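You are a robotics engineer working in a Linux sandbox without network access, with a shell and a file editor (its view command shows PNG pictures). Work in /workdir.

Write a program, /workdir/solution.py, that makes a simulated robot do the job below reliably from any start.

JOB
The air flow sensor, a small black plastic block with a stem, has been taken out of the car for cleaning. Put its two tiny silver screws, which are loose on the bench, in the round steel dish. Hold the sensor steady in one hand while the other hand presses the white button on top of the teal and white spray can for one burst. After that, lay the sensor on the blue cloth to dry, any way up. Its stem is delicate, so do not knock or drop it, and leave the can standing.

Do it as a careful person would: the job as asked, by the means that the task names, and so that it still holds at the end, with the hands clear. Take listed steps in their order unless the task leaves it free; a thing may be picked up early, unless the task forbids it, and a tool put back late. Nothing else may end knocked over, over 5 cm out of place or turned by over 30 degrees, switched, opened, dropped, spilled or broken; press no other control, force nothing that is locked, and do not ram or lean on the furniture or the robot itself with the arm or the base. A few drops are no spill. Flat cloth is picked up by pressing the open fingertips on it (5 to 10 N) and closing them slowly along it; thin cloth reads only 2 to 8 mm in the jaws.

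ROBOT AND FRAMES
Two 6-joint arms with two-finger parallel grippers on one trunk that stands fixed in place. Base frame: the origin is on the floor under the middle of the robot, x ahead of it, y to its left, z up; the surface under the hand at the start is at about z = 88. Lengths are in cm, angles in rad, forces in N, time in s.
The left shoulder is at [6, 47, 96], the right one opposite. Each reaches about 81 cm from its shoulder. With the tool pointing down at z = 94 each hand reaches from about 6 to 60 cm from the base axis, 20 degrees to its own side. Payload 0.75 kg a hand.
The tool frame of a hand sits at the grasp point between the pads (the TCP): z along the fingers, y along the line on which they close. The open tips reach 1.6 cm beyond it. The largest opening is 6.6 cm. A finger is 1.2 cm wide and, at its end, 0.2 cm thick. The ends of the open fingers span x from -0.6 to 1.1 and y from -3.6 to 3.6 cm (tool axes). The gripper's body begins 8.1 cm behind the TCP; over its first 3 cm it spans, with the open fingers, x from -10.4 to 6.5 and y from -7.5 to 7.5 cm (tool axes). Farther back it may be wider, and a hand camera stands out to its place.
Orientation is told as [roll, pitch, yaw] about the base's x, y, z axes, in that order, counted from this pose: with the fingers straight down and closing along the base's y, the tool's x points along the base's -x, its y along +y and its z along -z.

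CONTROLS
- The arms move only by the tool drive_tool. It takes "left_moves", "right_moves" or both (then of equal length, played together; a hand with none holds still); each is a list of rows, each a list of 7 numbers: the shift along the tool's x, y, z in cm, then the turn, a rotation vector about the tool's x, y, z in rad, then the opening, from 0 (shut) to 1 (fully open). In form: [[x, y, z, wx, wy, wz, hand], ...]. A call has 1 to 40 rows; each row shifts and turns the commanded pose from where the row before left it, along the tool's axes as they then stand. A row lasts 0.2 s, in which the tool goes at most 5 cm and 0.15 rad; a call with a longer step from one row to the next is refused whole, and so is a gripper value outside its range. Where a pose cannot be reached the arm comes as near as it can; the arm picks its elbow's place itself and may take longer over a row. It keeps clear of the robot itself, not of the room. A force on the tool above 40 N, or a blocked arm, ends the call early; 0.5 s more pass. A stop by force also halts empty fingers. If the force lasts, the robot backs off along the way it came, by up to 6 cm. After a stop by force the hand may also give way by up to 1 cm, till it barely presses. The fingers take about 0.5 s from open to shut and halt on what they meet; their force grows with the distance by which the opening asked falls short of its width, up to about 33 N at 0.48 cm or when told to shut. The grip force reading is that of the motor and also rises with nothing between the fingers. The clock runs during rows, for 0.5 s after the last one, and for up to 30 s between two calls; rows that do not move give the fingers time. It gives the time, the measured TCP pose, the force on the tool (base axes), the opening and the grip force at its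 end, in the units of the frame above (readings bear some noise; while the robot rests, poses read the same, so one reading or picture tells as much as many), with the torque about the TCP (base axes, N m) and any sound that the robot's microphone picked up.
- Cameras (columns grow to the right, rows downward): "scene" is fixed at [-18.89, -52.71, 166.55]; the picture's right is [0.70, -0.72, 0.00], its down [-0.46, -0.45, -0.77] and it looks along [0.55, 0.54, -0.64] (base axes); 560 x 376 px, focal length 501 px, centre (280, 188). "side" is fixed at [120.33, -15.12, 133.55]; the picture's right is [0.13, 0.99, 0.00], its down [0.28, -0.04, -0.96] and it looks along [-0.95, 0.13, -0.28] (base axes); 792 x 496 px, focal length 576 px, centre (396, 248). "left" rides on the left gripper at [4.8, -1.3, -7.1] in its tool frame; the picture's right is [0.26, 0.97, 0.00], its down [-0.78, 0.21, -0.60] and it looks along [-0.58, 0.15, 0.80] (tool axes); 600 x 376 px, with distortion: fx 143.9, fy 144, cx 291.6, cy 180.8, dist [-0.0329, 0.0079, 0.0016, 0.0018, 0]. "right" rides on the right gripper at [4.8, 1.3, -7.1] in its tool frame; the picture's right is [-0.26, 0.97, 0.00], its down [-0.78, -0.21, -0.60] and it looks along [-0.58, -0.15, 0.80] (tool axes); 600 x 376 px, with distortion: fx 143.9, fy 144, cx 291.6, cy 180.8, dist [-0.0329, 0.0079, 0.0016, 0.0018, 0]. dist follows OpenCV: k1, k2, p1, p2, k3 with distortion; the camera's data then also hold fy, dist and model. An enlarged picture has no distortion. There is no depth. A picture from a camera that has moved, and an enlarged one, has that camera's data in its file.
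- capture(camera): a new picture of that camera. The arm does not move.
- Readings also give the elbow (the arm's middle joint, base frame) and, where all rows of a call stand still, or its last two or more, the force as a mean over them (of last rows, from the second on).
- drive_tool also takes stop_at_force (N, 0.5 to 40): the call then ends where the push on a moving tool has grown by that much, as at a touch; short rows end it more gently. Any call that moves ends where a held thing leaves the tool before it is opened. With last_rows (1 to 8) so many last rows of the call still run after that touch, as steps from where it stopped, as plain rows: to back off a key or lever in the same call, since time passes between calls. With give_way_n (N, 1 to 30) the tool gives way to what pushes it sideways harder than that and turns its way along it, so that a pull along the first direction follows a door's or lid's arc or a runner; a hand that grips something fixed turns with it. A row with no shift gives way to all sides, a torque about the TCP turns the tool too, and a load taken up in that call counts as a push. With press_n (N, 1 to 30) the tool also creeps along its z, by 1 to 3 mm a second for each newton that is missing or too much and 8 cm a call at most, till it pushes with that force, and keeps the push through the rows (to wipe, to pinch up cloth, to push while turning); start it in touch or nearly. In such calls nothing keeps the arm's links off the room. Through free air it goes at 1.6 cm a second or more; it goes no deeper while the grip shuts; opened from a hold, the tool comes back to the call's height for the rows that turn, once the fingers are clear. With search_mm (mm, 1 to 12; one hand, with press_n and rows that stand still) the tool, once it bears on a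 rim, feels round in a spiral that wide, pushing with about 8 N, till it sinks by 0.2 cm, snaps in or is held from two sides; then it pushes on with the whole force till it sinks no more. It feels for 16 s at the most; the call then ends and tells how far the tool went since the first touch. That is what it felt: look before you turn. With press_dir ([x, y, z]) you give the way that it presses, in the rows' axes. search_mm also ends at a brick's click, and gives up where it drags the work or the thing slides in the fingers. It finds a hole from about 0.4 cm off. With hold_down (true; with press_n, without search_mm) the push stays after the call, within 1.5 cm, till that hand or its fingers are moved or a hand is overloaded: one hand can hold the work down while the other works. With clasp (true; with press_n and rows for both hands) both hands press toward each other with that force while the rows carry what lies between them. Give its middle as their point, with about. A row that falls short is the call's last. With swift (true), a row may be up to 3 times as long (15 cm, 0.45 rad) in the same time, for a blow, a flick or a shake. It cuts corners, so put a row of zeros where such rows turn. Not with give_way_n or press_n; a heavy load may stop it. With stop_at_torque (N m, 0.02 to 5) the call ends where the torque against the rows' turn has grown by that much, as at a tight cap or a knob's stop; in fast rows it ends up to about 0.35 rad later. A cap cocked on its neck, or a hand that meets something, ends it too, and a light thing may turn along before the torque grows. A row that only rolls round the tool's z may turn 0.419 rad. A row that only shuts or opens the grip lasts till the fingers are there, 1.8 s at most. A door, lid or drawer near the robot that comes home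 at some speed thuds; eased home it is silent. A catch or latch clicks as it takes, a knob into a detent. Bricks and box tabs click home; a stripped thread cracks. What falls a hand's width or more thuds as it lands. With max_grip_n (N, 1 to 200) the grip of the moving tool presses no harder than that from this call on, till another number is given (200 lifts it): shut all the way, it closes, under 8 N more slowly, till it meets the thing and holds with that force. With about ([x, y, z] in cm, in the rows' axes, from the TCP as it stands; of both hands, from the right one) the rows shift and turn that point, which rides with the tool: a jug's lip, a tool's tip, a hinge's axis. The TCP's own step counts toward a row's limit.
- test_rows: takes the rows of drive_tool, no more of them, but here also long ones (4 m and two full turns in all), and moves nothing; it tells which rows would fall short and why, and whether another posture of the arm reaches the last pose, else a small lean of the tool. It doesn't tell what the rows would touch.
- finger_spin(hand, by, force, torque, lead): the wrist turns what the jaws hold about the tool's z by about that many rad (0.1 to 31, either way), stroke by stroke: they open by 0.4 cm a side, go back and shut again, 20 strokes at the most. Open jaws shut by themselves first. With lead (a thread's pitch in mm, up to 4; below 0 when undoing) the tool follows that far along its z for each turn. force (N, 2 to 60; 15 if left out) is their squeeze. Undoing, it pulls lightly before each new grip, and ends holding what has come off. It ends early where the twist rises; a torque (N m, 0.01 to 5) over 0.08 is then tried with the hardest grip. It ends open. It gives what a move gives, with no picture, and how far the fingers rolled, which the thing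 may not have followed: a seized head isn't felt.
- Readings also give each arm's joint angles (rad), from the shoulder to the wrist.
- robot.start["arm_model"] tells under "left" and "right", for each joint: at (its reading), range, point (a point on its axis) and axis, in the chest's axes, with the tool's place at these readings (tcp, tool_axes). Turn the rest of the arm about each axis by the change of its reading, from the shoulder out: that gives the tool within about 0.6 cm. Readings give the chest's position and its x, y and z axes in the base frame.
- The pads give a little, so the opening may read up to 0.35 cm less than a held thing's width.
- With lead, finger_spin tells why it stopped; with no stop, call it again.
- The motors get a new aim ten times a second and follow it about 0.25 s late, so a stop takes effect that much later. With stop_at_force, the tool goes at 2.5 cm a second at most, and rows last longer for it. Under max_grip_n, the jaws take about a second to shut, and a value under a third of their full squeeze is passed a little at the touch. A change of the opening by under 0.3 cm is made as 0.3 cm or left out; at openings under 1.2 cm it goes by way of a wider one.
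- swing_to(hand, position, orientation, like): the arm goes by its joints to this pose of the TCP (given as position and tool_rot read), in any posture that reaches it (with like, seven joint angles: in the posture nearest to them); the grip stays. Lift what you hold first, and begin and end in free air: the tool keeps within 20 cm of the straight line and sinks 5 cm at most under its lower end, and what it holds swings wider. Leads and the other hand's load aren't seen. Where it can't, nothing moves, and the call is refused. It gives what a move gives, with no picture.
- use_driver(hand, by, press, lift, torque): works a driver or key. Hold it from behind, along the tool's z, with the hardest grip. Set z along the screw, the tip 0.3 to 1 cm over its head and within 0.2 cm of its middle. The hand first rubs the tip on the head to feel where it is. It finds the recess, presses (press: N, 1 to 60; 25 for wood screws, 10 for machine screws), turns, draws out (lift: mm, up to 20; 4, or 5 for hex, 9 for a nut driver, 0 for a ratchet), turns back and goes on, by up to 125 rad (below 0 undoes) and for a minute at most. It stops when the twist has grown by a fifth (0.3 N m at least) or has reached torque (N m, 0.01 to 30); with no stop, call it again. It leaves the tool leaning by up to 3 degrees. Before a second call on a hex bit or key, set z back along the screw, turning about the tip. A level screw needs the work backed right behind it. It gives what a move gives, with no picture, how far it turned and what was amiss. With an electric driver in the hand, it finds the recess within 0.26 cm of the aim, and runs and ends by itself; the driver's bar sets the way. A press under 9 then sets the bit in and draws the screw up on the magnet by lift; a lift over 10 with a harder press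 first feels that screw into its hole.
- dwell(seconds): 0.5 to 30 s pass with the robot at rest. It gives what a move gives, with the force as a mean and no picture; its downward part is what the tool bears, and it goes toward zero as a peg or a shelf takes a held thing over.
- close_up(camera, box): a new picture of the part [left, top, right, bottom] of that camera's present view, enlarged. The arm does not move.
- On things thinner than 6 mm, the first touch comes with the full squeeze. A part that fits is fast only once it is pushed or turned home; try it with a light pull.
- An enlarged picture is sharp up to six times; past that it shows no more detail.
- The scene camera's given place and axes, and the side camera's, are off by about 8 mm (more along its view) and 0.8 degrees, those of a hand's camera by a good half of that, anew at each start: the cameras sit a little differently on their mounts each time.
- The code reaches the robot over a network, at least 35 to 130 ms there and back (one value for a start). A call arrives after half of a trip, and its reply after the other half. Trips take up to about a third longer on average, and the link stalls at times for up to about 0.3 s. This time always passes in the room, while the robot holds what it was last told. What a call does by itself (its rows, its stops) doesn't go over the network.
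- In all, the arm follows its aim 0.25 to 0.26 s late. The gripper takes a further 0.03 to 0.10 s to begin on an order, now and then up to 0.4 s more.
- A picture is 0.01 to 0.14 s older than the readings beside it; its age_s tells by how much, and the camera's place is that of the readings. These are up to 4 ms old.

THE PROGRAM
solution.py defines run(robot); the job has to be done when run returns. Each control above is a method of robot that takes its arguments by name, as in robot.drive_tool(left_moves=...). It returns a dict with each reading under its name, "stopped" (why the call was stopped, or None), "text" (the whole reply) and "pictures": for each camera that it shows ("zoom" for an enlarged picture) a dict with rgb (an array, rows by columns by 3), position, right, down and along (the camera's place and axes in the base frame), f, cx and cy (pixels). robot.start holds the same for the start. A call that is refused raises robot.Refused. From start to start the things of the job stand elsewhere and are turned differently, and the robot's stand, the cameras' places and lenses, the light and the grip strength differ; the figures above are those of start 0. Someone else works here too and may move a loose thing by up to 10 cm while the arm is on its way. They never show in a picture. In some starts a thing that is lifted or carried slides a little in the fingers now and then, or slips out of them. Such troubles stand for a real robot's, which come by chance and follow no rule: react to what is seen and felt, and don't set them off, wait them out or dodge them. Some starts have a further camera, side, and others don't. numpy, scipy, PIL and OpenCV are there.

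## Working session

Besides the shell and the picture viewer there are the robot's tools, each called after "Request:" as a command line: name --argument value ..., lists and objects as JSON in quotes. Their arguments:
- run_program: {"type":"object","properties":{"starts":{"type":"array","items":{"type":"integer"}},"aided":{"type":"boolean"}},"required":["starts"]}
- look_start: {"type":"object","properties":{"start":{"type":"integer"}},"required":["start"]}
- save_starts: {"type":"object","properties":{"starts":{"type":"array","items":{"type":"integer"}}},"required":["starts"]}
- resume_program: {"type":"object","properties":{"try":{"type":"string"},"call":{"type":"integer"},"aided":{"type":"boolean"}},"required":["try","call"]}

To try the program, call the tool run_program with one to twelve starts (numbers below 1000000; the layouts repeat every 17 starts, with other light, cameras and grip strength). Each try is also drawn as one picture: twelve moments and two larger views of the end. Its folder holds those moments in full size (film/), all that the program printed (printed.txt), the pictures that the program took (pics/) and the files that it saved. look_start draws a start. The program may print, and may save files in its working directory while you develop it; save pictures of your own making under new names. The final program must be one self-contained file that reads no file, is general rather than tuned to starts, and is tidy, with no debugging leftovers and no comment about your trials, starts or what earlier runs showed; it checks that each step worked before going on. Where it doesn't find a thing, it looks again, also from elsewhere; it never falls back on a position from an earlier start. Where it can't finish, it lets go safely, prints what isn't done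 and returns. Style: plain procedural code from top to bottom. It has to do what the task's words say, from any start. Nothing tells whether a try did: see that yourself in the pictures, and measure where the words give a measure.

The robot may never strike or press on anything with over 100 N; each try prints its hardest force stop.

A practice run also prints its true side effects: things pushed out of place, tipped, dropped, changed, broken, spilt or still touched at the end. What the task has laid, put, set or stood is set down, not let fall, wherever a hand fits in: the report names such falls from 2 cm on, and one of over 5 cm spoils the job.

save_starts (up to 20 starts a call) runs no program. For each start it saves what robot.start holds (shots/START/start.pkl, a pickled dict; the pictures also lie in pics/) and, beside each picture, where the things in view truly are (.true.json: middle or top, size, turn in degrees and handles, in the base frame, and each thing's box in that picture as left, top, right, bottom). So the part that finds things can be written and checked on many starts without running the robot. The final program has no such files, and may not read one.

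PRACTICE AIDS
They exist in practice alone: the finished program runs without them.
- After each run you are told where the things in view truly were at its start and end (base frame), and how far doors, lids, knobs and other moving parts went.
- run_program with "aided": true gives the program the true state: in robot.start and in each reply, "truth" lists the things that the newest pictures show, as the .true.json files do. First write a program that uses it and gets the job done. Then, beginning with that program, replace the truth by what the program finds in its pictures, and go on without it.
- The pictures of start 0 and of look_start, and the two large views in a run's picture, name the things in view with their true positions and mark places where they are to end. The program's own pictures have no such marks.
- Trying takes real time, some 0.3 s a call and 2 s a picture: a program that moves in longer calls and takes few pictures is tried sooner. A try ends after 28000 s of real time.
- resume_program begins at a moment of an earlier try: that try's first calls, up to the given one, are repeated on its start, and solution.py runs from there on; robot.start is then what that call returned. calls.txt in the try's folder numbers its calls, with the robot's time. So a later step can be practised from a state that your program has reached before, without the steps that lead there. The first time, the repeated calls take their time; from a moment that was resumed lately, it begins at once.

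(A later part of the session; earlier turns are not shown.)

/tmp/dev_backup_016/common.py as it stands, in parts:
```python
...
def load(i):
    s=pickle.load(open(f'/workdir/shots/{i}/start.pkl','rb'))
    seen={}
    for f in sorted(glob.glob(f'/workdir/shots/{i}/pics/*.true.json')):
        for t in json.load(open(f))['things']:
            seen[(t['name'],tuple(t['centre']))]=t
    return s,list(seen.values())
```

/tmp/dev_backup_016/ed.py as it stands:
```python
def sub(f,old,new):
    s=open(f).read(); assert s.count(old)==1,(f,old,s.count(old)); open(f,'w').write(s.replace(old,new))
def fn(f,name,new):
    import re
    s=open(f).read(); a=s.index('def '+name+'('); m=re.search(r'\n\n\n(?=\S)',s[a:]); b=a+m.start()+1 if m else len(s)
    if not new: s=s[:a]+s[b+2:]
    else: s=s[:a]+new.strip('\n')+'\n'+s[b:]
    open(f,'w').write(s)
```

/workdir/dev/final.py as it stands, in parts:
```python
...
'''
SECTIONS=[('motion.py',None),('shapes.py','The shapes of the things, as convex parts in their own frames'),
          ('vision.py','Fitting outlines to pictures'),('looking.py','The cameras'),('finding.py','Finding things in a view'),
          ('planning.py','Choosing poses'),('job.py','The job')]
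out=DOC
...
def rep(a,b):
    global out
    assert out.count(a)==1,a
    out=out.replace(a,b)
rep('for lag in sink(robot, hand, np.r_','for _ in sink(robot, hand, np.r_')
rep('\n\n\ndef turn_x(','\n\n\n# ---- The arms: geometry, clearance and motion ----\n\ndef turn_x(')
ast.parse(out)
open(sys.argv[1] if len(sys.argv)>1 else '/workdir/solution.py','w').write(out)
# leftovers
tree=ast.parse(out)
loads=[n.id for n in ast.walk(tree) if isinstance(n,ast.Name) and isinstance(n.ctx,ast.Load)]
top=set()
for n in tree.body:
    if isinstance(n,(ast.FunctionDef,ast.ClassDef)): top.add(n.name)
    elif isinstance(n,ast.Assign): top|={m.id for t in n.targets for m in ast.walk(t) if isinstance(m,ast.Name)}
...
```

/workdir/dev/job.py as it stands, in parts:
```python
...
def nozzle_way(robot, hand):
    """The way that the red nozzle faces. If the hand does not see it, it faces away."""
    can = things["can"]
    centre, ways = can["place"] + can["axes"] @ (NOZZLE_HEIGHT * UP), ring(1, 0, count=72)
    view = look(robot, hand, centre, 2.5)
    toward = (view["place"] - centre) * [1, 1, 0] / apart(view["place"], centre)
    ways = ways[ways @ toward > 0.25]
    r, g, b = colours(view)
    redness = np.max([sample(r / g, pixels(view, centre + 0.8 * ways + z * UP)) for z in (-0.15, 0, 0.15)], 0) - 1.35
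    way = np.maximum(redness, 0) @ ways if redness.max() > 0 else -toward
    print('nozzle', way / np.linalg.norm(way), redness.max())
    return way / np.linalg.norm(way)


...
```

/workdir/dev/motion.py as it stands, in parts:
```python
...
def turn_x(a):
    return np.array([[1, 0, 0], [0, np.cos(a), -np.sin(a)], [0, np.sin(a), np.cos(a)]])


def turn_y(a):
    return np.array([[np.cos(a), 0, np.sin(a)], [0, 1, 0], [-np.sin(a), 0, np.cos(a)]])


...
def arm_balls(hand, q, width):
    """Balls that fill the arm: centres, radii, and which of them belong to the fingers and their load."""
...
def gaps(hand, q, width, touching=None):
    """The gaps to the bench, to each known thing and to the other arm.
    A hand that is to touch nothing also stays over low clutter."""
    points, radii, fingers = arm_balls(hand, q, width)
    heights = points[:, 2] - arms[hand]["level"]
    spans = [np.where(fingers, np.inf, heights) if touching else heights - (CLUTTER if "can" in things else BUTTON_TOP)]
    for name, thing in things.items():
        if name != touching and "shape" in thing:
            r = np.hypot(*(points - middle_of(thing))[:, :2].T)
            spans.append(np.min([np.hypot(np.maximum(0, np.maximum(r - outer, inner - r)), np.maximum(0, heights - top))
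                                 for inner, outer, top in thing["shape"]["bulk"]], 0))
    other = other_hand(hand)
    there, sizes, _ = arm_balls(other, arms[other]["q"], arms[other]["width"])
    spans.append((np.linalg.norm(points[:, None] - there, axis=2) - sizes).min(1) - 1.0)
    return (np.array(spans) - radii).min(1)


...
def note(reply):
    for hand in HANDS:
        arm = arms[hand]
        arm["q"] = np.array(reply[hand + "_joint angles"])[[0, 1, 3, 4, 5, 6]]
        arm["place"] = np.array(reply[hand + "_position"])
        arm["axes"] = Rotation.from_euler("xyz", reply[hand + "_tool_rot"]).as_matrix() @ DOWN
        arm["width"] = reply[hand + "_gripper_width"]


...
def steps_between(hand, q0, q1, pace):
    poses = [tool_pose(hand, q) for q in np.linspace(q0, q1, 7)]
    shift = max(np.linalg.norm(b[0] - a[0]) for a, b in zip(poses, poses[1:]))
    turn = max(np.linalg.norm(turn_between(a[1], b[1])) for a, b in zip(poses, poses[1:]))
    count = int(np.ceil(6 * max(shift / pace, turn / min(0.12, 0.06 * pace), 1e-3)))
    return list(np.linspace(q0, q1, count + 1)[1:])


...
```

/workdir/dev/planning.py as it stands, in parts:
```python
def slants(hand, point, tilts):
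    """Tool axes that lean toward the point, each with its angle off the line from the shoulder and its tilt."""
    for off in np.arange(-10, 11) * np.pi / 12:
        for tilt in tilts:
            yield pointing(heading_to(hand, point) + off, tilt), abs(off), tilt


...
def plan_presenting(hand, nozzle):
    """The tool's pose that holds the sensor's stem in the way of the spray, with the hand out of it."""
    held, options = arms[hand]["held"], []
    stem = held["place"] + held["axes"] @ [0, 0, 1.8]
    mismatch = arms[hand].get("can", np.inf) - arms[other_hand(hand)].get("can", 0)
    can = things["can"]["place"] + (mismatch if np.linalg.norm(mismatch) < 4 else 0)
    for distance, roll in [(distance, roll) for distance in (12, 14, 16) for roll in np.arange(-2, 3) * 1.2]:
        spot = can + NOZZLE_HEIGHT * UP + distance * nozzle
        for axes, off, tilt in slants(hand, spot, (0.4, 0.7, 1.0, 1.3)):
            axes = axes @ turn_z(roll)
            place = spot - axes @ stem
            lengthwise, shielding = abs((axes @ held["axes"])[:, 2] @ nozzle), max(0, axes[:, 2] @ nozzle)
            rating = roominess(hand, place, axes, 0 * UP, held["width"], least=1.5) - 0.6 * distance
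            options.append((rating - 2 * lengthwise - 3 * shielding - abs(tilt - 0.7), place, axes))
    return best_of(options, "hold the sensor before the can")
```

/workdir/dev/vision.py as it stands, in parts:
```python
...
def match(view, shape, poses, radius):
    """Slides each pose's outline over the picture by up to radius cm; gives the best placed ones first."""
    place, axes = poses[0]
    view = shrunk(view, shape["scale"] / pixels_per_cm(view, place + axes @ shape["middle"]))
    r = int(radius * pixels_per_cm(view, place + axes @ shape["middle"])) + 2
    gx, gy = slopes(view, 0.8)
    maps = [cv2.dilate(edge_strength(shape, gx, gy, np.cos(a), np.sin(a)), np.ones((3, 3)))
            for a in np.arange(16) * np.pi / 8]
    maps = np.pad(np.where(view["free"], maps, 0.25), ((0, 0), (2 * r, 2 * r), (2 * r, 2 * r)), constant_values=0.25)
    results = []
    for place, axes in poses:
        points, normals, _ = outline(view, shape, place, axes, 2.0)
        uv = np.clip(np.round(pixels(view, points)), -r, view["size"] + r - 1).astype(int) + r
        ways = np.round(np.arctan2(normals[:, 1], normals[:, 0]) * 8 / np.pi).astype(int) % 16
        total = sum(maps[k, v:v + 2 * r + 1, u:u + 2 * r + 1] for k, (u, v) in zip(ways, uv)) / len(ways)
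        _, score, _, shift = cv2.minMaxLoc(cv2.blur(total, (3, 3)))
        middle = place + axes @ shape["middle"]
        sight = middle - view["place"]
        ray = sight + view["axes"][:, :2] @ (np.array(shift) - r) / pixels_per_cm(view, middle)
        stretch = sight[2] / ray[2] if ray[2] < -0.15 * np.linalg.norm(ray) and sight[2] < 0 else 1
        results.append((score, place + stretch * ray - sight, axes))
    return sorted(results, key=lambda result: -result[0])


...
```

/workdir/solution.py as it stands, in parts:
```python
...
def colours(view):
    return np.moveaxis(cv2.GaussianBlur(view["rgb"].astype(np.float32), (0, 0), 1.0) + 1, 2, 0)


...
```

```bash
cd /workdir/dev && cat > e25.py <<'EOF'
from ed import *
fn('motion.py','turn_x','')
sub('motion.py','points, radii, fingers = arm_balls(hand, q, width)','points, radii, gripping = arm_balls(hand, q, width)')
sub('motion.py','np.where(fingers, np.inf, heights)','np.where(gripping, np.inf, heights)')
sub('motion.py','    shift = max(np.linalg.norm(b[0] - a[0])','    length = max(np.linalg.norm(b[0] - a[0])')
sub('motion.py','max(shift / pace, turn','max(length / pace, turn')
sub('vision.py','_, score, _, shift = cv2.minMaxLoc','_, score, _, peak = cv2.minMaxLoc')
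sub('vision.py','(np.array(shift) - r)','(np.array(peak) - r)')
sub('planning.py','for axes, off, tilt in slants(hand, spot, (0.4, 0.7, 1.0, 1.3)):','for axes, _, tilt in slants(hand, spot, (0.4, 0.7, 1.0, 1.3)):')
sub('job.py','''    r, g, b = colours(view)
    redness''','''    r, g, _ = colours(view)
    redness''')
sub('final.py',r"rep('\n\n\ndef turn_x(','\n\n\n# ---- The arms: geometry, clearance and motion ----\n\ndef turn_x(')",r"rep('\n\n\ndef turn_y(','\n\n\n# ---- The arms: geometry, clearance and motion ----\n\ndef turn_y(')")
EOF
python3 e25.py && python3 final.py && sed -n 1,50p ../solution.py
```

```text
unused top: ['run']
lines 1555 longest 126 single quotes ['            raise Setback(f"the {hand} arm was stopped: {reply[\'stopped\']}")']
"""Puts the two screws in the dish, gives the air flow sensor one burst from the can, and lays it on the cloth.

Things are found by fitting the outlines of their shapes to enlarged pictures, first from the fixed cameras and then
from the hand that is to work on them. Each step is checked; after a setback the hands back off and look again.
Lengths are in cm and angles in rad. A pose is a place and a matrix of axes, both in the base frame.
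"""
import numpy as np
import cv2
from scipy import ndimage
from scipy.spatial.transform import Rotation

BENCH, CLUTTER = 88.0, 2.0
HANDS = ("left", "right")
MIRROR = {"left": -1, "right": 1}
UPPER_ARM, FOREARM, HAND, ELBOW_BEND = 30.59, 30.0, 19.97, 0.1958
JOINT_LOW = np.array([-2.9, -1.7, 0.72, -2.9, 0.1, -2.95])
JOINT_HIGH = np.array([2.9, 1.15, 3.0, 2.9, 2.13, 2.95])
JOINT_FRICTION = np.array([0.003, 0.019, 0.009, 0.005, 0.005, 0.005])
FULL_OPENING, TIP, PAD = 6.6, 1.6, 0.25
DOWN = np.diag([-1.0, 1.0, -1.0])
UP = np.array([0.0, 0.0, 1.0])
DISH_FLOOR, DISH_RIM, DISH_RADIUS = 1.35, 4.2, 7.5
arms = {}
cameras = {}
things = {}
failed_grips = []
failed_views = []


class Setback(Exception):
    """A step did not go as planned."""


# ---- The arms: geometry, clearance and motion ----

def turn_y(a):
    return np.array([[np.cos(a), 0, np.sin(a)], [0, 1, 0], [-np.sin(a), 0, np.cos(a)]])


def turn_z(a):
    return np.array([[np.cos(a), -np.sin(a), 0], [np.sin(a), np.cos(a), 0], [0, 0, 1]])


def turn_by(vector):
    return Rotation.from_rotvec(vector).as_matrix()


def turn_between(a, b):
    return Rotation.from_matrix(a.T @ b).as_rotvec()
```

Request:
run_program --starts '[61,62,63,64,65,66,67,68,69,70]'

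```text
start 61: the program ran to its end; ended at 387 s after 205 calls; force stops 0; side effects: none; picture: runs/024_start61/film.png
truly, at the start (base frame, cm): steel parts dish middle [56.7, 41.3, 90.1], turned -119.0 degrees; air flow sensor middle [28.9, -8.5, 91.0], turned -42.0 degrees; spray button middle [37.0, 17.0, 107.3], slid to -0.0 (shut 0.0, open 0.3); shop cloth middle [53.0, 14.0, 88.1], its own corners [[42.1, 22.8, 88.1], [44.3, 3.1, 88.1], [64.0, 5.1, 88.3], [61.9, 25.0, 88.1]], 100% lying open; sensor cleaner can middle [37.0, 17.0, 97.1], turned -90.0 degrees; cross-head screwdriver middle [48.6, -26.8, 89.3], turned -82.0 degrees; data key middle [58.1, 60.0, 90.7], slid to -0.0 (shut 0.0, open 0.2); torch middle [56.4, -28.0, 90.2], turned -78.0 degrees; erase key middle [61.1, 58.3, 90.7], slid to -0.0 (shut 0.0, open 0.2); read key middle [61.1, 61.7, 90.7], slid to -0.0 (shut 0.0, open 0.2); fault code reader middle [62.3, 60.0, 89.1], turned -90.0 degrees
truly, at the end (base frame, cm): steel parts dish middle [56.7, 41.3, 90.1], turned -119.0 degrees; air flow sensor middle [51.1, 10.5, 89.5], turned 172.0 degrees; spray button middle [37.0, 17.0, 107.3], slid to -0.0 (shut 0.0, open 0.3); shop cloth middle [53.0, 14.0, 88.1], its own corners [[42.1, 22.8, 88.1], [44.3, 3.1, 88.1], [64.0, 5.2, 88.3], [61.9, 25.0, 88.1]], 100% lying open; sensor cleaner can middle [37.0, 17.0, 97.1], turned -90.0 degrees; cross-head screwdriver middle [48.6, -26.8, 89.3], turned -82.0 degrees; data key middle [58.1, 60.0, 90.7], slid to -0.0 (shut 0.0, open 0.2); erase key middle [61.1, 58.3, 90.7], slid to -0.0 (shut 0.0, open 0.2); torch middle [56.4, -28.0, 90.2], turned -78.0 degrees; read key middle [61.1, 61.7, 90.7], slid to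 -0.0 (shut 0.0, open 0.2); fault code reader middle [62.3, 60.0, 89.1], turned -90.0 degrees
truly, parts that move: spray button slides from 0 (shut) to 3 (open) mm: -0 at the start, -0 to 2.1 on the way, -0 at the end; data key slides from 0 (shut) to 2 (open) mm: -0 at the start, -0 to -0 on the way, -0 at the end; erase key slides from 0 (shut) to 2 (open) mm: -0 at the start, -0 to -0 on the way, -0 at the end; read key slides from 0 (shut) to 2 (open) mm: -0 at the start, -0 to -0 on the way, -0 at the end
The job is done.

start 62: the program ran to its end; ended at 394 s after 218 calls; force stops 0; side effects: none; picture: runs/024_start62/film.png
truly, at the start (base frame, cm): cross-head screw middle [41.3, -2.6, 88.9], turned 93.0 degrees; steel parts dish middle [62.9, 10.3, 90.1], turned 8.0 degrees; cross-head screw middle [43.3, -4.3, 88.9], turned 36.0 degrees; air flow sensor middle [58.6, -38.1, 91.0], turned 115.0 degrees; spray button middle [37.0, -18.0, 107.3], slid to -0.0 (shut 0.0, open 0.3); shop cloth middle [53.0, -21.0, 88.1], its own corners [[42.1, -12.2, 88.1], [44.3, -31.9, 88.1], [64.0, -29.9, 88.3], [61.9, -10.0, 88.1]], 100% lying open; sensor cleaner can middle [37.0, -18.0, 97.1], turned -90.0 degrees; cross-head screwdriver middle [57.6, -61.8, 89.3], turned -82.0 degrees; data key middle [58.1, 25.0, 90.7], slid to -0.0 (shut 0.0, open 0.2); read key middle [61.1, 26.7, 90.7], slid to -0.0 (shut 0.0, open 0.2)
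truly, at the end (base frame, cm): cross-head screw middle [64.9, 11.1, 89.7], turned 70.0 degrees; steel parts dish middle [62.9, 10.3, 90.1], turned 8.0 degrees; cross-head screw middle [63.6, 9.3, 89.7], turned 57.0 degrees; air flow sensor middle [53.1, -22.5, 91.1], turned 19.0 degrees; spray button middle [37.0, -18.0, 107.3], slid to -0.0 (shut 0.0, open 0.3); shop cloth middle [53.3, -20.9, 88.1], its own corners [[42.4, -12.0, 88.1], [44.5, -31.8, 88.1], [64.2, -29.7, 88.3], [62.1, -9.9, 88.1]], 100% lying open; sensor cleaner can middle [37.0, -18.0, 97.1], turned -90.0 degrees; cross-head screwdriver middle [57.6, -61.8, 89.3], turned -82.0 degrees; data key middle [58.1, 25.0, 90.7], slid to -0.0 (shut 0.0, open 0.2)
truly, parts that move: spray button slides from 0 (shut) to 3 (open) mm: -0 at the start, -0 to 2.4 on the way, -0 at the end; data key slides from 0 (shut) to 2 (open) mm: -0 at the start, -0 to -0 on the way, -0 at the end; read key slides from 0 (shut) to 2 (open) mm: -0 at the start, -0 to -0 on the way, -0 at the end; erase key slides from 0 (shut) to 2 (open) mm: -0 at the start, -0 to -0 on the way, -0 at the end
Setback: the sensor is not where it was seen.
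The job is done.

start 63: the program ran to its end; ended at 296 s after 171 calls; force stops 0; side effects: none; picture: runs/024_start63/film.png
truly, at the start (base frame, cm): cross-head screw middle [27.7, 13.8, 88.9], turned -52.0 degrees; steel parts dish middle [52.6, 14.6, 90.1], turned -17.0 degrees; cross-head screw middle [32.8, 19.8, 88.9], turned -71.0 degrees; air flow sensor middle [42.3, -30.9, 91.0], turned 164.0 degrees; spray button middle [37.0, -13.0, 107.3], slid to -0.0 (shut 0.0, open 0.3); shop cloth middle [53.0, -16.0, 88.1], its own corners [[42.1, -7.2, 88.1], [44.3, -26.9, 88.1], [64.0, -24.9, 88.3], [61.9, -5.0, 88.1]], 100% lying open; cross-head screwdriver middle [44.4, -56.8, 89.3], turned -82.0 degrees; torch middle [52.2, -58.0, 90.2], turned -78.0 degrees; sensor cleaner can middle [37.0, -13.0, 97.1], turned -90.0 degrees; data key middle [58.1, 30.0, 90.7], slid to -0.0 (shut 0.0, open 0.2); read key middle [61.1, 31.7, 90.7], slid to -0.0 (shut 0.0, open 0.2); pliers middle [64.0, -50.0, 88.8], turned 80.0 degrees; erase key middle [61.1, 28.3, 90.7], slid to -0.0 (shut 0.0, open 0.2); fault code reader middle [62.3, 30.0, 89.1], turned -90.0 degrees
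truly, at the end (base frame, cm): cross-head screw middle [53.9, 13.8, 89.7], turned 17.0 degrees; steel parts dish middle [52.6, 14.6, 90.1], turned -17.0 degrees; cross-head screw middle [51.1, 14.7, 89.7], turned -4.0 degrees; air flow sensor middle [53.4, -17.1, 89.5], turned -147.0 degrees; spray button middle [37.0, -13.0, 107.3], slid to -0.0 (shut 0.0, open 0.3); shop cloth middle [53.2, -16.1, 88.1], its own corners [[42.2, -7.5, 88.1], [44.7, -27.2, 88.1], [64.4, -24.8, 88.3], [61.9, -5.0, 88.1]], 100% lying open; cross-head screwdriver middle [44.4, -56.8, 89.3], turned -82.0 degrees; torch middle [52.2, -58.0, 90.2], turned -78.0 degrees; sensor cleaner can middle [37.0, -13.0, 97.1], turned -90.0 degrees; data key middle [58.1, 30.0, 90.7], slid to -0.0 (shut 0.0, open 0.2); read key middle [61.1, 31.7, 90.7], slid to -0.0 (shut 0.0, open 0.2); pliers middle [64.0, -50.0, 88.8], turned 80.0 degrees; erase key middle [61.1, 28.3, 90.7], slid to -0.0 (shut 0.0, open 0.2)
truly, parts that move: spray button slides from 0 (shut) to 3 (open) mm: -0 at the start, -0 to 2.5 on the way, -0 at the end; data key slides from 0 (shut) to 2 (open) mm: -0 at the start, -0 to -0 on the way, -0 at the end; read key slides from 0 (shut) to 2 (open) mm: -0 at the start, -0 to -0 on the way, -0 at the end; erase key slides from 0 (shut) to 2 (open) mm: -0 at the start, -0 to -0 on the way, -0 at the end
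The job is done.

start 64: the program ran to its end; ended at 370 s after 186 calls; force stops 0; side effects: none; picture: runs/024_start64/film.png
truly, at the start (base frame, cm): cross-head screw middle [46.1, 8.5, 88.9], turned 82.0 degrees; steel parts dish middle [62.0, 5.4, 90.1], turned 57.0 degrees; cross-head screw middle [49.7, 13.2, 88.9], turned 76.0 degrees; air flow sensor middle [48.1, -40.6, 91.0], turned 108.0 degrees; spray button middle [42.0, -18.0, 107.3], slid to -0.0 (shut 0.0, open 0.3); shop cloth middle [58.0, -21.0, 88.1], its own corners [[47.1, -12.2, 88.1], [49.3, -31.9, 88.1], [69.0, -29.9, 88.3], [66.9, -10.0, 88.1]], 100% lying open; sensor cleaner can middle [42.0, -18.0, 97.1], turned -90.0 degrees
truly, at the end (base frame, cm): cross-head screw middle [63.0, 5.9, 89.7], turned 62.0 degrees; steel parts dish middle [62.0, 5.4, 90.1], turned 57.0 degrees; air flow sensor middle [60.2, -17.4, 89.6], turned -163.0 degrees; spray button middle [42.0, -18.0, 107.3], slid to -0.0 (shut 0.0, open 0.3); shop cloth middle [58.0, -21.0, 88.1], its own corners [[47.2, -12.1, 88.1], [49.3, -31.9, 88.1], [69.0, -29.9, 88.3], [66.9, -10.0, 88.1]], 100% lying open; sensor cleaner can middle [42.0, -18.0, 97.1], turned -90.0 degrees
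truly, parts that move: spray button slides from 0 (shut) to 3 (open) mm: -0 at the start, -0 to 1.8 on the way, -0 at the end; data key slides from 0 (shut) to 2 (open) mm: -0 at the start, -0 to -0 on the way, -0 at the end; erase key slides from 0 (shut) to 2 (open) mm: -0 at the start, -0 to -0 on the way, -0 at the end; read key slides from 0 (shut) to 2 (open) mm: -0 at the start, -0 to -0 on the way, -0 at the end
The job is done.

start 65: the program ran to its end; ended at 376 s after 193 calls; force stops 0; side effects: none; picture: runs/024_start65/film.png
truly, at the start (base frame, cm): cross-head screw middle [33.3, -6.5, 88.9], turned -81.0 degrees; steel parts dish middle [60.3, 6.5, 90.1], turned -142.0 degrees; cross-head screw middle [46.8, -2.1, 88.9], turned 172.0 degrees; air flow sensor middle [34.3, -36.5, 91.0], turned 4.0 degrees; spray button middle [37.0, -13.0, 107.3], slid to -0.0 (shut 0.0, open 0.3); shop cloth middle [53.0, -16.0, 88.1], its own corners [[42.1, -7.2, 88.1], [44.3, -26.9, 88.1], [64.0, -24.9, 88.3], [61.9, -5.0, 88.1]], 100% lying open; sensor cleaner can middle [37.0, -13.0, 97.1], turned -90.0 degrees; data key middle [58.1, 30.0, 90.7], slid to -0.0 (shut 0.0, open 0.2); cross-head screwdriver middle [58.5, -56.8, 89.3], turned -82.0 degrees; read key middle [61.1, 31.7, 90.7], slid to -0.0 (shut 0.0, open 0.2); erase key middle [61.1, 28.3, 90.7], slid to -0.0 (shut 0.0, open 0.2); fault code reader middle [62.3, 30.0, 89.1], turned -90.0 degrees
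truly, at the end (base frame, cm): cross-head screw middle [61.8, 5.8, 89.7], turned 162.0 degrees; steel parts dish middle [60.3, 6.5, 90.1], turned -142.0 degrees; cross-head screw middle [60.6, 5.9, 89.7], turned -134.0 degrees; air flow sensor middle [54.5, -10.9, 89.6], turned -164.0 degrees; spray button middle [37.0, -13.0, 107.3], slid to -0.0 (shut 0.0, open 0.3); shop cloth middle [53.0, -16.0, 88.1], its own corners [[42.1, -7.1, 88.1], [44.3, -26.9, 88.1], [64.0, -24.8, 88.3], [61.9, -5.0, 88.1]], 100% lying open; sensor cleaner can middle [37.0, -13.0, 97.1], turned -90.0 degrees; data key middle [58.1, 30.0, 90.7], slid to -0.0 (shut 0.0, open 0.2); cross-head screwdriver middle [58.5, -56.8, 89.3], turned -82.0 degrees; read key middle [61.1, 31.7, 90.7], slid to -0.0 (shut 0.0, open 0.2); erase key middle [61.1, 28.3, 90.7], slid to -0.0 (shut 0.0, open 0.2)
truly, parts that move: spray button slides from 0 (shut) to 3 (open) mm: -0 at the start, -0 to 2.8 on the way, -0 at the end; data key slides from 0 (shut) to 2 (open) mm: -0 at the start, -0 to -0 on the way, -0 at the end; read key slides from 0 (shut) to 2 (open) mm: -0 at the start, -0 to -0 on the way, -0 at the end; erase key slides from 0 (shut) to 2 (open) mm: -0 at the start, -0 to -0 on the way, -0 at the end
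The job is done.

start 66: the program ran to its end; ended at 327 s after 168 calls; force stops 0; side effects: none; picture: runs/024_start66/film.png
truly, at the start (base frame, cm): steel parts dish middle [54.8, 19.3, 90.1], turned -167.0 degrees; cross-head screw middle [40.4, 3.6, 88.9], turned -55.0 degrees; air flow sensor middle [49.2, -43.2, 91.0], turned -44.0 degrees; spray button middle [37.0, -8.0, 107.3], slid to -0.0 (shut 0.0, open 0.3); shop cloth middle [53.0, -11.0, 88.1], its own corners [[42.1, -2.2, 88.1], [44.3, -21.9, 88.1], [64.0, -19.9, 88.3], [61.9, 0.0, 88.1]], 100% lying open; data key middle [58.1, 35.0, 90.7], slid to -0.0 (shut 0.0, open 0.2); cross-head screwdriver middle [59.5, -51.8, 89.3], turned -82.0 degrees; read key middle [61.1, 36.7, 90.7], slid to -0.0 (shut 0.0, open 0.2); erase key middle [61.1, 33.3, 90.7], slid to -0.0 (shut 0.0, open 0.2); fault code reader middle [62.3, 35.0, 89.1], turned -90.0 degrees; sensor cleaner can middle [37.0, -8.0, 97.1], turned -90.0 degrees
truly, at the end (base frame, cm): cross-head screw middle [56.1, 19.2, 89.7], turned -144.0 degrees; steel parts dish middle [54.8, 19.3, 90.1], turned -167.0 degrees; cross-head screw middle [50.4, 19.1, 89.7], turned -73.0 degrees; air flow sensor middle [52.4, -11.6, 89.6], turned -180.0 degrees; spray button middle [37.0, -8.0, 107.3], slid to -0.0 (shut 0.0, open 0.3); shop cloth middle [53.0, -11.0, 88.1], its own corners [[42.1, -2.1, 88.1], [44.2, -21.9, 88.1], [64.0, -19.9, 88.3], [61.9, 0.0, 88.1]], 100% lying open; data key middle [58.1, 35.0, 90.7], slid to -0.0 (shut 0.0, open 0.2); cross-head screwdriver middle [59.5, -51.8, 89.3], turned -82.0 degrees; read key middle [61.1, 36.7, 90.7], slid to -0.0 (shut 0.0, open 0.2); erase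 key middle [61.1, 33.3, 90.7], slid to -0.0 (shut 0.0, open 0.2); fault code reader middle [62.3, 35.0, 89.1], turned -90.0 degrees; sensor cleaner can middle [37.0, -8.0, 97.1], turned -90.0 degrees
truly, parts that move: spray button slides from 0 (shut) to 3 (open) mm: -0 at the start, -0 to 2 on the way, -0 at the end; data key slides from 0 (shut) to 2 (open) mm: -0 at the start, -0 to -0 on the way, -0 at the end; read key slides from 0 (shut) to 2 (open) mm: -0 at the start, -0 to -0 on the way, -0 at the end; erase key slides from 0 (shut) to 2 (open) mm: -0 at the start, -0 to -0 on the way, -0 at the end
The job is done.

start 67: the program ran to its end; ended at 373 s after 220 calls; force stops 0; side effects: none; picture: runs/024_start67/film.png
truly, at the start (base frame, cm): steel parts dish middle [53.0, 16.8, 90.1], turned -158.0 degrees; cross-head screw middle [40.0, 1.5, 88.9], turned -58.0 degrees; air flow sensor middle [36.5, -27.7, 91.0], turned -176.0 degrees; spray button middle [37.0, -8.0, 107.3], slid to -0.0 (shut 0.0, open 0.3); shop cloth middle [53.0, -11.0, 88.1], its own corners [[42.1, -2.2, 88.1], [44.3, -21.9, 88.1], [64.0, -19.9, 88.3], [61.9, 0.0, 88.1]], 100% lying open; cross-head screwdriver middle [47.4, -51.8, 89.3], turned -82.0 degrees; torch middle [55.2, -53.0, 90.2], turned -78.0 degrees; data key middle [58.1, 35.0, 90.7], slid to -0.0 (shut 0.0, open 0.2); read key middle [61.1, 36.7, 90.7], slid to -0.0 (shut 0.0, open 0.2); erase key middle [61.1, 33.3, 90.7], slid to -0.0 (shut 0.0, open 0.2); fault code reader middle [62.3, 35.0, 89.1], turned -90.0 degrees; sensor cleaner can middle [37.0, -8.0, 97.1], turned -90.0 degrees
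truly, at the end (base frame, cm): steel parts dish middle [53.0, 16.8, 90.1], turned -158.0 degrees; cross-head screw middle [52.3, 17.5, 89.7], turned -79.0 degrees; air flow sensor middle [55.2, -10.0, 89.6], turned -165.0 degrees; spray button middle [37.0, -8.0, 107.3], slid to -0.0 (shut 0.0, open 0.3); shop cloth middle [53.0, -11.0, 88.1], its own corners [[42.1, -2.2, 88.1], [44.3, -21.9, 88.1], [64.0, -19.9, 88.3], [61.9, 0.0, 88.1]], 100% lying open; cross-head screwdriver middle [47.4, -51.8, 89.3], turned -82.0 degrees; torch middle [55.2, -53.0, 90.2], turned -78.0 degrees; data key middle [58.1, 35.0, 90.7], slid to -0.0 (shut 0.0, open 0.2); read key middle [61.1, 36.7, 90.7], slid to -0.0 (shut 0.0, open 0.2); erase key middle [61.1, 33.3, 90.7], slid to -0.0 (shut 0.0, open 0.2); fault code reader middle [62.3, 35.0, 89.1], turned -90.0 degrees; sensor cleaner can middle [37.0, -8.0, 97.1], turned -90.0 degrees
truly, parts that move: spray button slides from 0 (shut) to 3 (open) mm: -0 at the start, -0 to 2.5 on the way, -0 at the end; data key slides from 0 (shut) to 2 (open) mm: -0 at the start, -0 to -0 on the way, -0 at the end; read key slides from 0 (shut) to 2 (open) mm: -0 at the start, -0 to -0 on the way, -0 at the end; erase key slides from 0 (shut) to 2 (open) mm: -0 at the start, -0 to -0 on the way, -0 at the end
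The job is done.

start 68: the program ran to its end; ended at 698 s after 318 calls; force stops 0; side effects: none; picture: runs/024_start68/film.png
truly, at the start (base frame, cm): cross-head screw middle [26.1, -5.8, 88.9], turned -79.0 degrees; steel parts dish middle [52.2, 12.6, 90.1], turned 128.0 degrees; cross-head screw middle [37.7, 1.0, 88.9], turned -1.0 degrees; air flow sensor middle [31.7, -29.6, 91.0], turned -43.0 degrees; spray button middle [37.0, -13.0, 107.3], slid to -0.0 (shut 0.0, open 0.3); shop cloth middle [53.0, -16.0, 88.1], its own corners [[42.1, -7.2, 88.1], [44.3, -26.9, 88.1], [64.0, -24.9, 88.3], [61.9, -5.0, 88.1]], 100% lying open; cross-head screwdriver middle [42.9, -56.8, 89.3], turned -82.0 degrees; torch middle [50.7, -58.0, 90.2], turned -78.0 degrees; sensor cleaner can middle [37.0, -13.0, 97.1], turned -90.0 degrees; data key middle [58.1, 30.0, 90.7], slid to -0.0 (shut 0.0, open 0.2); read key middle [61.1, 31.7, 90.7], slid to -0.0 (shut 0.0, open 0.2); pliers middle [62.5, -50.0, 88.8], turned 80.0 degrees; erase key middle [61.1, 28.3, 90.7], slid to -0.0 (shut 0.0, open 0.2); fault code reader middle [62.3, 30.0, 89.1], turned -90.0 degrees
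truly, at the end (base frame, cm): cross-head screw middle [54.8, 13.1, 89.7], turned -54.0 degrees; steel parts dish middle [52.2, 12.6, 90.1], turned 128.0 degrees; cross-head screw middle [56.0, 8.8, 89.7], turned 11.0 degrees; air flow sensor middle [53.8, -14.9, 89.5], turned 173.0 degrees; spray button middle [37.0, -13.0, 107.3], slid to -0.0 (shut 0.0, open 0.3); shop cloth middle [53.0, -16.0, 88.1], its own corners [[42.1, -7.1, 88.1], [44.3, -26.9, 88.1], [64.0, -24.8, 88.3], [61.9, -5.0, 88.1]], 100% lying open; cross-head screwdriver middle [42.9, -56.8, 89.3], turned -82.0 degrees; torch middle [50.7, -58.0, 90.2], turned -78.0 degrees; sensor cleaner can middle [37.0, -13.0, 97.1], turned -90.0 degrees; data key middle [58.1, 30.0, 90.7], slid to -0.0 (shut 0.0, open 0.2); pliers middle [62.5, -50.0, 88.8], turned 80.0 degrees; read key middle [61.1, 31.7, 90.7], slid to -0.0 (shut 0.0, open 0.2); erase key middle [61.1, 28.3, 90.7], slid to -0.0 (shut 0.0, open 0.2)
truly, parts that move: spray button slides from 0 (shut) to 3 (open) mm: -0 at the start, -0 to 2.3 on the way, -0 at the end; data key slides from 0 (shut) to 2 (open) mm: -0 at the start, -0 to -0 on the way, -0 at the end; read key slides from 0 (shut) to 2 (open) mm: -0 at the start, -0 to -0 on the way, -0 at the end; erase key slides from 0 (shut) to 2 (open) mm: -0 at the start, -0 to -0 on the way, -0 at the end
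Setback: no screw was found.
Both screws were set down in the dish, but not both could be made out there.
The job is done.

start 69: the program ran to its end; ended at 358 s after 195 calls; force stops 0; side effects: none; picture: runs/024_start69/film.png
truly, at the start (base frame, cm): steel parts dish middle [51.8, 10.6, 90.1], turned -162.0 degrees; cross-head screw middle [33.0, 2.2, 88.9], turned -34.0 degrees; air flow sensor middle [29.4, -32.3, 91.0], turned -57.0 degrees; spray button middle [37.0, -13.0, 107.3], slid to -0.0 (shut 0.0, open 0.3); shop cloth middle [53.0, -16.0, 88.1], its own corners [[42.1, -7.2, 88.1], [44.3, -26.9, 88.1], [64.0, -24.9, 88.3], [61.9, -5.0, 88.1]], 100% lying open; cross-head screwdriver middle [45.9, -56.8, 89.3], turned -82.0 degrees; torch middle [53.7, -58.0, 90.2], turned -78.0 degrees; sensor cleaner can middle [37.0, -13.0, 97.1], turned -90.0 degrees; data key middle [58.1, 30.0, 90.7], slid to -0.0 (shut 0.0, open 0.2); read key middle [61.1, 31.7, 90.7], slid to -0.0 (shut 0.0, open 0.2); erase key middle [61.1, 28.3, 90.7], slid to -0.0 (shut 0.0, open 0.2); fault code reader middle [62.3, 30.0, 89.1], turned -90.0 degrees
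truly, at the end (base frame, cm): steel parts dish middle [51.8, 10.6, 90.1], turned -162.0 degrees; cross-head screw middle [53.2, 10.9, 89.7], turned 31.0 degrees; air flow sensor middle [54.6, -15.8, 89.6], turned 177.0 degrees; spray button middle [37.0, -13.0, 107.3], slid to -0.0 (shut 0.0, open 0.3); shop cloth middle [53.0, -16.0, 88.1], its own corners [[42.1, -7.1, 88.1], [44.3, -26.9, 88.1], [64.0, -24.8, 88.3], [61.9, -5.0, 88.1]], 100% lying open; cross-head screwdriver middle [45.9, -56.8, 89.3], turned -82.0 degrees; torch middle [53.7, -58.0, 90.2], turned -78.0 degrees; sensor cleaner can middle [37.0, -13.0, 97.1], turned -90.0 degrees; data key middle [58.1, 30.0, 90.7], slid to -0.0 (shut 0.0, open 0.2); read key middle [61.1, 31.7, 90.7], slid to -0.0 (shut 0.0, open 0.2); erase key middle [61.1, 28.3, 90.7], slid to -0.0 (shut 0.0, open 0.2)
truly, parts that move: spray button slides from 0 (shut) to 3 (open) mm: -0 at the start, -0 to 2.1 on the way, -0 at the end; data key slides from 0 (shut) to 2 (open) mm: -0 at the start, -0 to -0 on the way, -0 at the end; read key slides from 0 (shut) to 2 (open) mm: -0 at the start, -0 to -0 on the way, -0 at the end; erase key slides from 0 (shut) to 2 (open) mm: -0 at the start, -0 to -0 on the way, -0 at the end
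The job is done.

start 70: the program ran to its end; ended at 318 s after 190 calls; force stops 0; side effects: none; picture: runs/024_start70/film.png
truly, at the start (base frame, cm): cross-head screw middle [32.5, -3.7, 88.9], turned 36.0 degrees; steel parts dish middle [64.6, 10.9, 90.1], turned -95.0 degrees; cross-head screw middle [38.4, 8.7, 88.9], turned -12.0 degrees; air flow sensor middle [51.9, -33.0, 91.0], turned 59.0 degrees; spray button middle [37.0, -13.0, 107.3], slid to -0.0 (shut 0.0, open 0.3); shop cloth middle [53.0, -16.0, 88.1], its own corners [[42.1, -7.2, 88.1], [44.3, -26.9, 88.1], [64.0, -24.9, 88.3], [61.9, -5.0, 88.1]], 100% lying open; sensor cleaner can middle [37.0, -13.0, 97.1], turned -90.0 degrees; data key middle [58.1, 30.0, 90.7], slid to -0.0 (shut 0.0, open 0.2); cross-head screwdriver middle [58.7, -56.8, 89.3], turned -82.0 degrees; read key middle [61.1, 31.7, 90.7], slid to -0.0 (shut 0.0, open 0.2); erase key middle [61.1, 28.3, 90.7], slid to -0.0 (shut 0.0, open 0.2); fault code reader middle [62.3, 30.0, 89.1], turned -90.0 degrees
truly, at the end (base frame, cm): steel parts dish middle [64.6, 10.9, 90.1], turned -95.0 degrees; cross-head screw middle [64.3, 10.2, 89.7], turned 55.0 degrees; air flow sensor middle [54.7, -15.3, 89.6], turned -180.0 degrees; spray button middle [37.0, -13.0, 107.3], slid to -0.0 (shut 0.0, open 0.3); shop cloth middle [53.1, -16.0, 88.1], its own corners [[42.2, -7.1, 88.1], [44.3, -26.9, 88.1], [64.0, -24.8, 88.3], [62.0, -5.0, 88.1]], 100% lying open; sensor cleaner can middle [37.0, -13.0, 97.1], turned -90.0 degrees; data key middle [58.1, 30.0, 90.7], slid to -0.0 (shut 0.0, open 0.2); cross-head screwdriver middle [58.7, -56.8, 89.3], turned -82.0 degrees; read key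 middle [61.1, 31.7, 90.7], slid to -0.0 (shut 0.0, open 0.2); erase key middle [61.1, 28.3, 90.7], slid to -0.0 (shut 0.0, open 0.2)
truly, parts that move: spray button slides from 0 (shut) to 3 (open) mm: -0 at the start, -0 to 2.2 on the way, -0 at the end; data key slides from 0 (shut) to 2 (open) mm: -0 at the start, -0 to -0 on the way, -0 at the end; read key slides from 0 (shut) to 2 (open) mm: -0 at the start, -0 to -0 on the way, -0 at the end; erase key slides from 0 (shut) to 2 (open) mm: -0 at the start, -0 to -0 on the way, -0 at the end
The job is done.
```

```bash
cd /workdir && ls runs/024_start61 runs/024_start61/film; ls runs/024_start61/pics | head -100 | tr '\n' ' '; head -30 runs/024_start61/calls.txt | cut -c1-200
```

```text
runs/024_start61:
calls.txt
film
film.png
pics
printed.txt
solution.py

runs/024_start61/film:
00_0s.png
01_37s.png
02_59s.png
03_79s.png
04_96s.png
05_114s.png
06_150s.png
07_181s.png
08_228s.png
09_277s.png
10_330s.png
11_387s.png
000_left.json 000_left.png 000_right.json 000_right.png 000_scene.json 000_scene.png 000_side.json 000_side.png 001_zoom.json 001_zoom.png 002_zoom.json 002_zoom.png 003_zoom.json 003_zoom.png 004_zoom.json 004_zoom.png 005_zoom.json 005_zoom.png 006_zoom.json 006_zoom.png 007_zoom.json 007_zoom.png 008_zoom.json 008_zoom.png 009_zoom.json 009_zoom.png 010_zoom.json 010_zoom.png 011_zoom.json 011_zoom.png 012_zoom.json 012_zoom.png 014_zoom.json 014_zoom.png 015_zoom.json 015_zoom.png 016_zoom.json 016_zoom.png 017_zoom.json 017_zoom.png 019_zoom.json 019_zoom.png 020_zoom.json 020_zoom.png 023_zoom.json 023_zoom.png 024_zoom.json 024_zoom.png 025_zoom.json 025_zoom.png 026_zoom.json 026_zoom.png 031_zoom.json 031_zoom.png 035_zoom.json 035_zoom.png 038_zoom.json 038_zoom.png 040_zoom.json 040_zoom.png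 041_zoom.json 041_zoom.png 043_zoom.json 043_zoom.png 044_zoom.json 044_zoom.png 045_zoom.json 045_zoom.png 046_zoom.json 046_zoom.png 048_zoom.json 048_zoom.png 049_zoom.json 049_zoom.png 050_zoom.json 050_zoom.png 051_zoom.json 051_zoom.png 053_zoom.json 053_zoom.png 056_zoom.json 056_zoom.png 057_zoom.json 057_zoom.png 058_zoom.json 058_zoom.png 059_zoom.json 059_zoom.png 061_zoom.json 061_zoom.png 065_zoom.json 065_zoom.png 066_zoom.json 066_zoom.png 068_zoom.json 068_zoom.png 069_zoom.json 069_zoom.png 073_zoom.json 073_zoom.png 1 0.1 s close_up
2 0.5 s close_up
3 0.9 s close_up
4 1.0 s close_up
5 1.8 s close_up
6 2.8 s close_up
7 3.9 s close_up
8 4.0 s close_up
9 4.2 s close_up
10 4.4 s close_up
11 4.5 s close_up
12 9.6 s close_up
13 10.3 s close_up
14 11.0 s close_up
15 11.7 s close_up
16 30.7 s close_up
17 31.5 s close_up
18 32.3 s close_up
19 36.8 s drive_tool
20 36.9 s close_up
21 40.6 s close_up
22 40.9 s close_up
23 41.7 s close_up
24 46.4 s drive_tool
25 52.3 s drive_tool
26 52.4 s close_up
27 59.2 s drive_tool
28 62.8 s drive_tool
29 62.9 s close_up
30 67.1 s drive_tool
```

View /workdir/runs/024_start61/film.png

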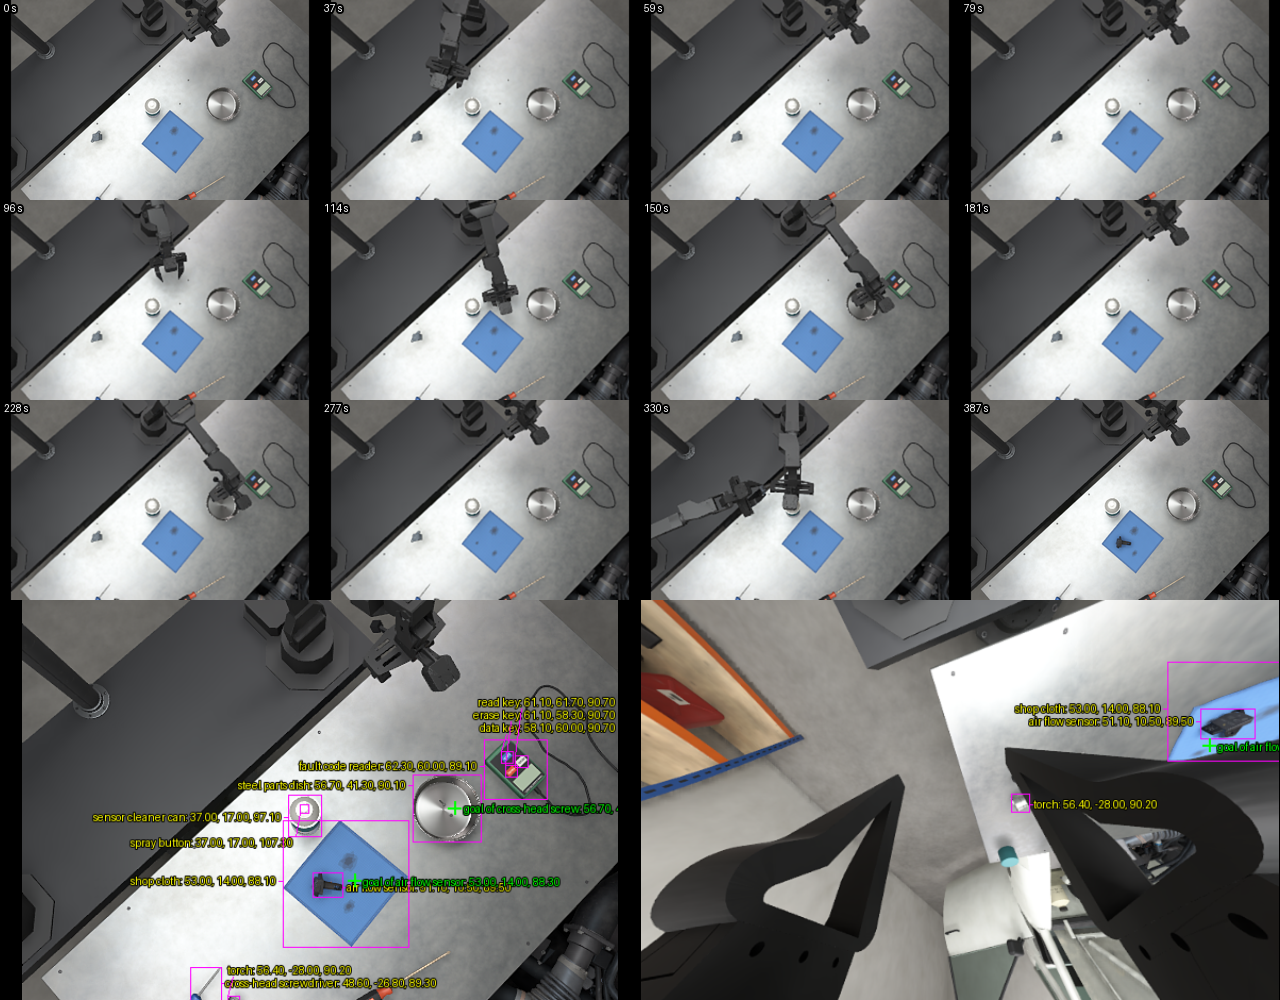

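```bash
cd /workdir/dev && cat ../runs/024_start61/pics/073_zoom.json; cat > dishpics.py <<'EOF'
import sys,glob,json,numpy as np,cv2,re
# usage: dishpics.py batch start:x,y ...
b=sys.argv[1]; ims=[]
for a in sys.argv[2:]:
    s,xy=a.split(':'); c=np.array([*map(float,xy.split(',')),89.5]); best=None
    for f in sorted(glob.glob(f'../runs/{b}_start{s}/pics/*_zoom.json')):
        j=json.load(open(f)); d=c-np.array(j['position']); z=d@j['along']
        if z<5 or z>45: continue
        u=j['cx']+j['f']*(d@j['right'])/z; v=j['cy']+j['f']*(d@j['down'])/z
        im=cv2.imread(f[:-4]+'png'); h,w=im.shape[:2]; k=j['f']/z
        if abs(u-w/2)<3.5*k and abs(v-h/2)<3.5*k and 11<h/k<19: best=(f,im,u,v,k)
    f,im,u,v,k=best; h,w=im.shape[:2]; x0=(w-h)//2
    im=cv2.resize(im[:,x0:x0+h],(400,400),interpolation=cv2.INTER_AREA)
    cv2.putText(im,s+' '+f[-13:-10],(5,22),0,0.7,(0,0,255),2); ims.append(im)
while len(ims)%3: ims.append(ims[0]*0)
cv2.imwrite('m.png',np.vstack([np.hstack(ims[i:i+3]) for i in range(0,len(ims),3)]))
EOF
python3 dishpics.py 024 61:56.7,41.3 64:62,5.4 67:53,16.8 68:52.2,12.6 69:51.8,10.6 70:64.6,10.9
```

```text
{"position": [36.64, 30.01, 95.38], "right": [0.2191, 0.9718, -0.0877], "down": [0.5592, -0.0513, 0.8275], "along": [0.7996, -0.2303, -0.5547], "f": 542.6, "cx": 311.4, "cy": 284.4, "age_s": 0.038}
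```

View /workdir/dev/m.png

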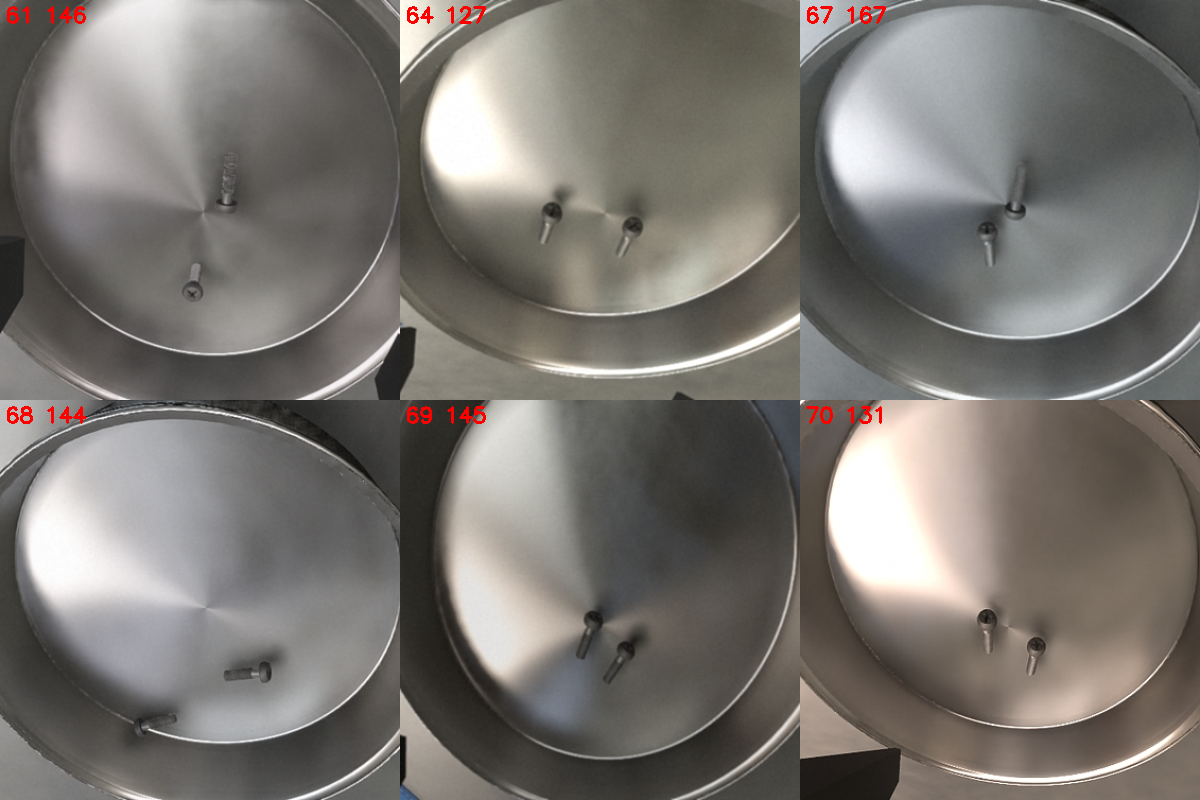

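```bash
cd /workdir/dev && cat > endpics.py <<'EOF'
import sys,glob,json,numpy as np,cv2
b=sys.argv[1]; ims=[]
for d in sorted(glob.glob(f'../runs/{b}_start*')):
    f=sorted(glob.glob(d+'/film/*.png'))[-1]; im=cv2.imread(f); im=cv2.resize(im,(420,282),interpolation=cv2.INTER_AREA)
    cv2.putText(im,d.split('start')[1],(5,22),0,0.7,(0,0,255),2); ims.append(im)
while len(ims)%3: ims.append(ims[0]*0)
cv2.imwrite('m.png',np.vstack([np.hstack(ims[i:i+3]) for i in range(0,len(ims),3)]))
EOF
python3 endpics.py 024; cd ../runs/024_start62/pics; python3 - <<'EOF'
import glob,cv2,numpy as np
fs=sorted(glob.glob('*_zoom.png'))[-12:]
ims=[]
for f in fs:
    im=cv2.resize(cv2.imread(f),(320,200),interpolation=cv2.INTER_AREA); cv2.putText(im,f[:3],(5,22),0,0.7,(0,0,255),2); ims.append(im)
cv2.imwrite('/workdir/dev/m2.png',np.vstack([np.hstack(ims[i:i+4]) for i in range(0,12,4)]))
EOF
```

```text
(no output)
```

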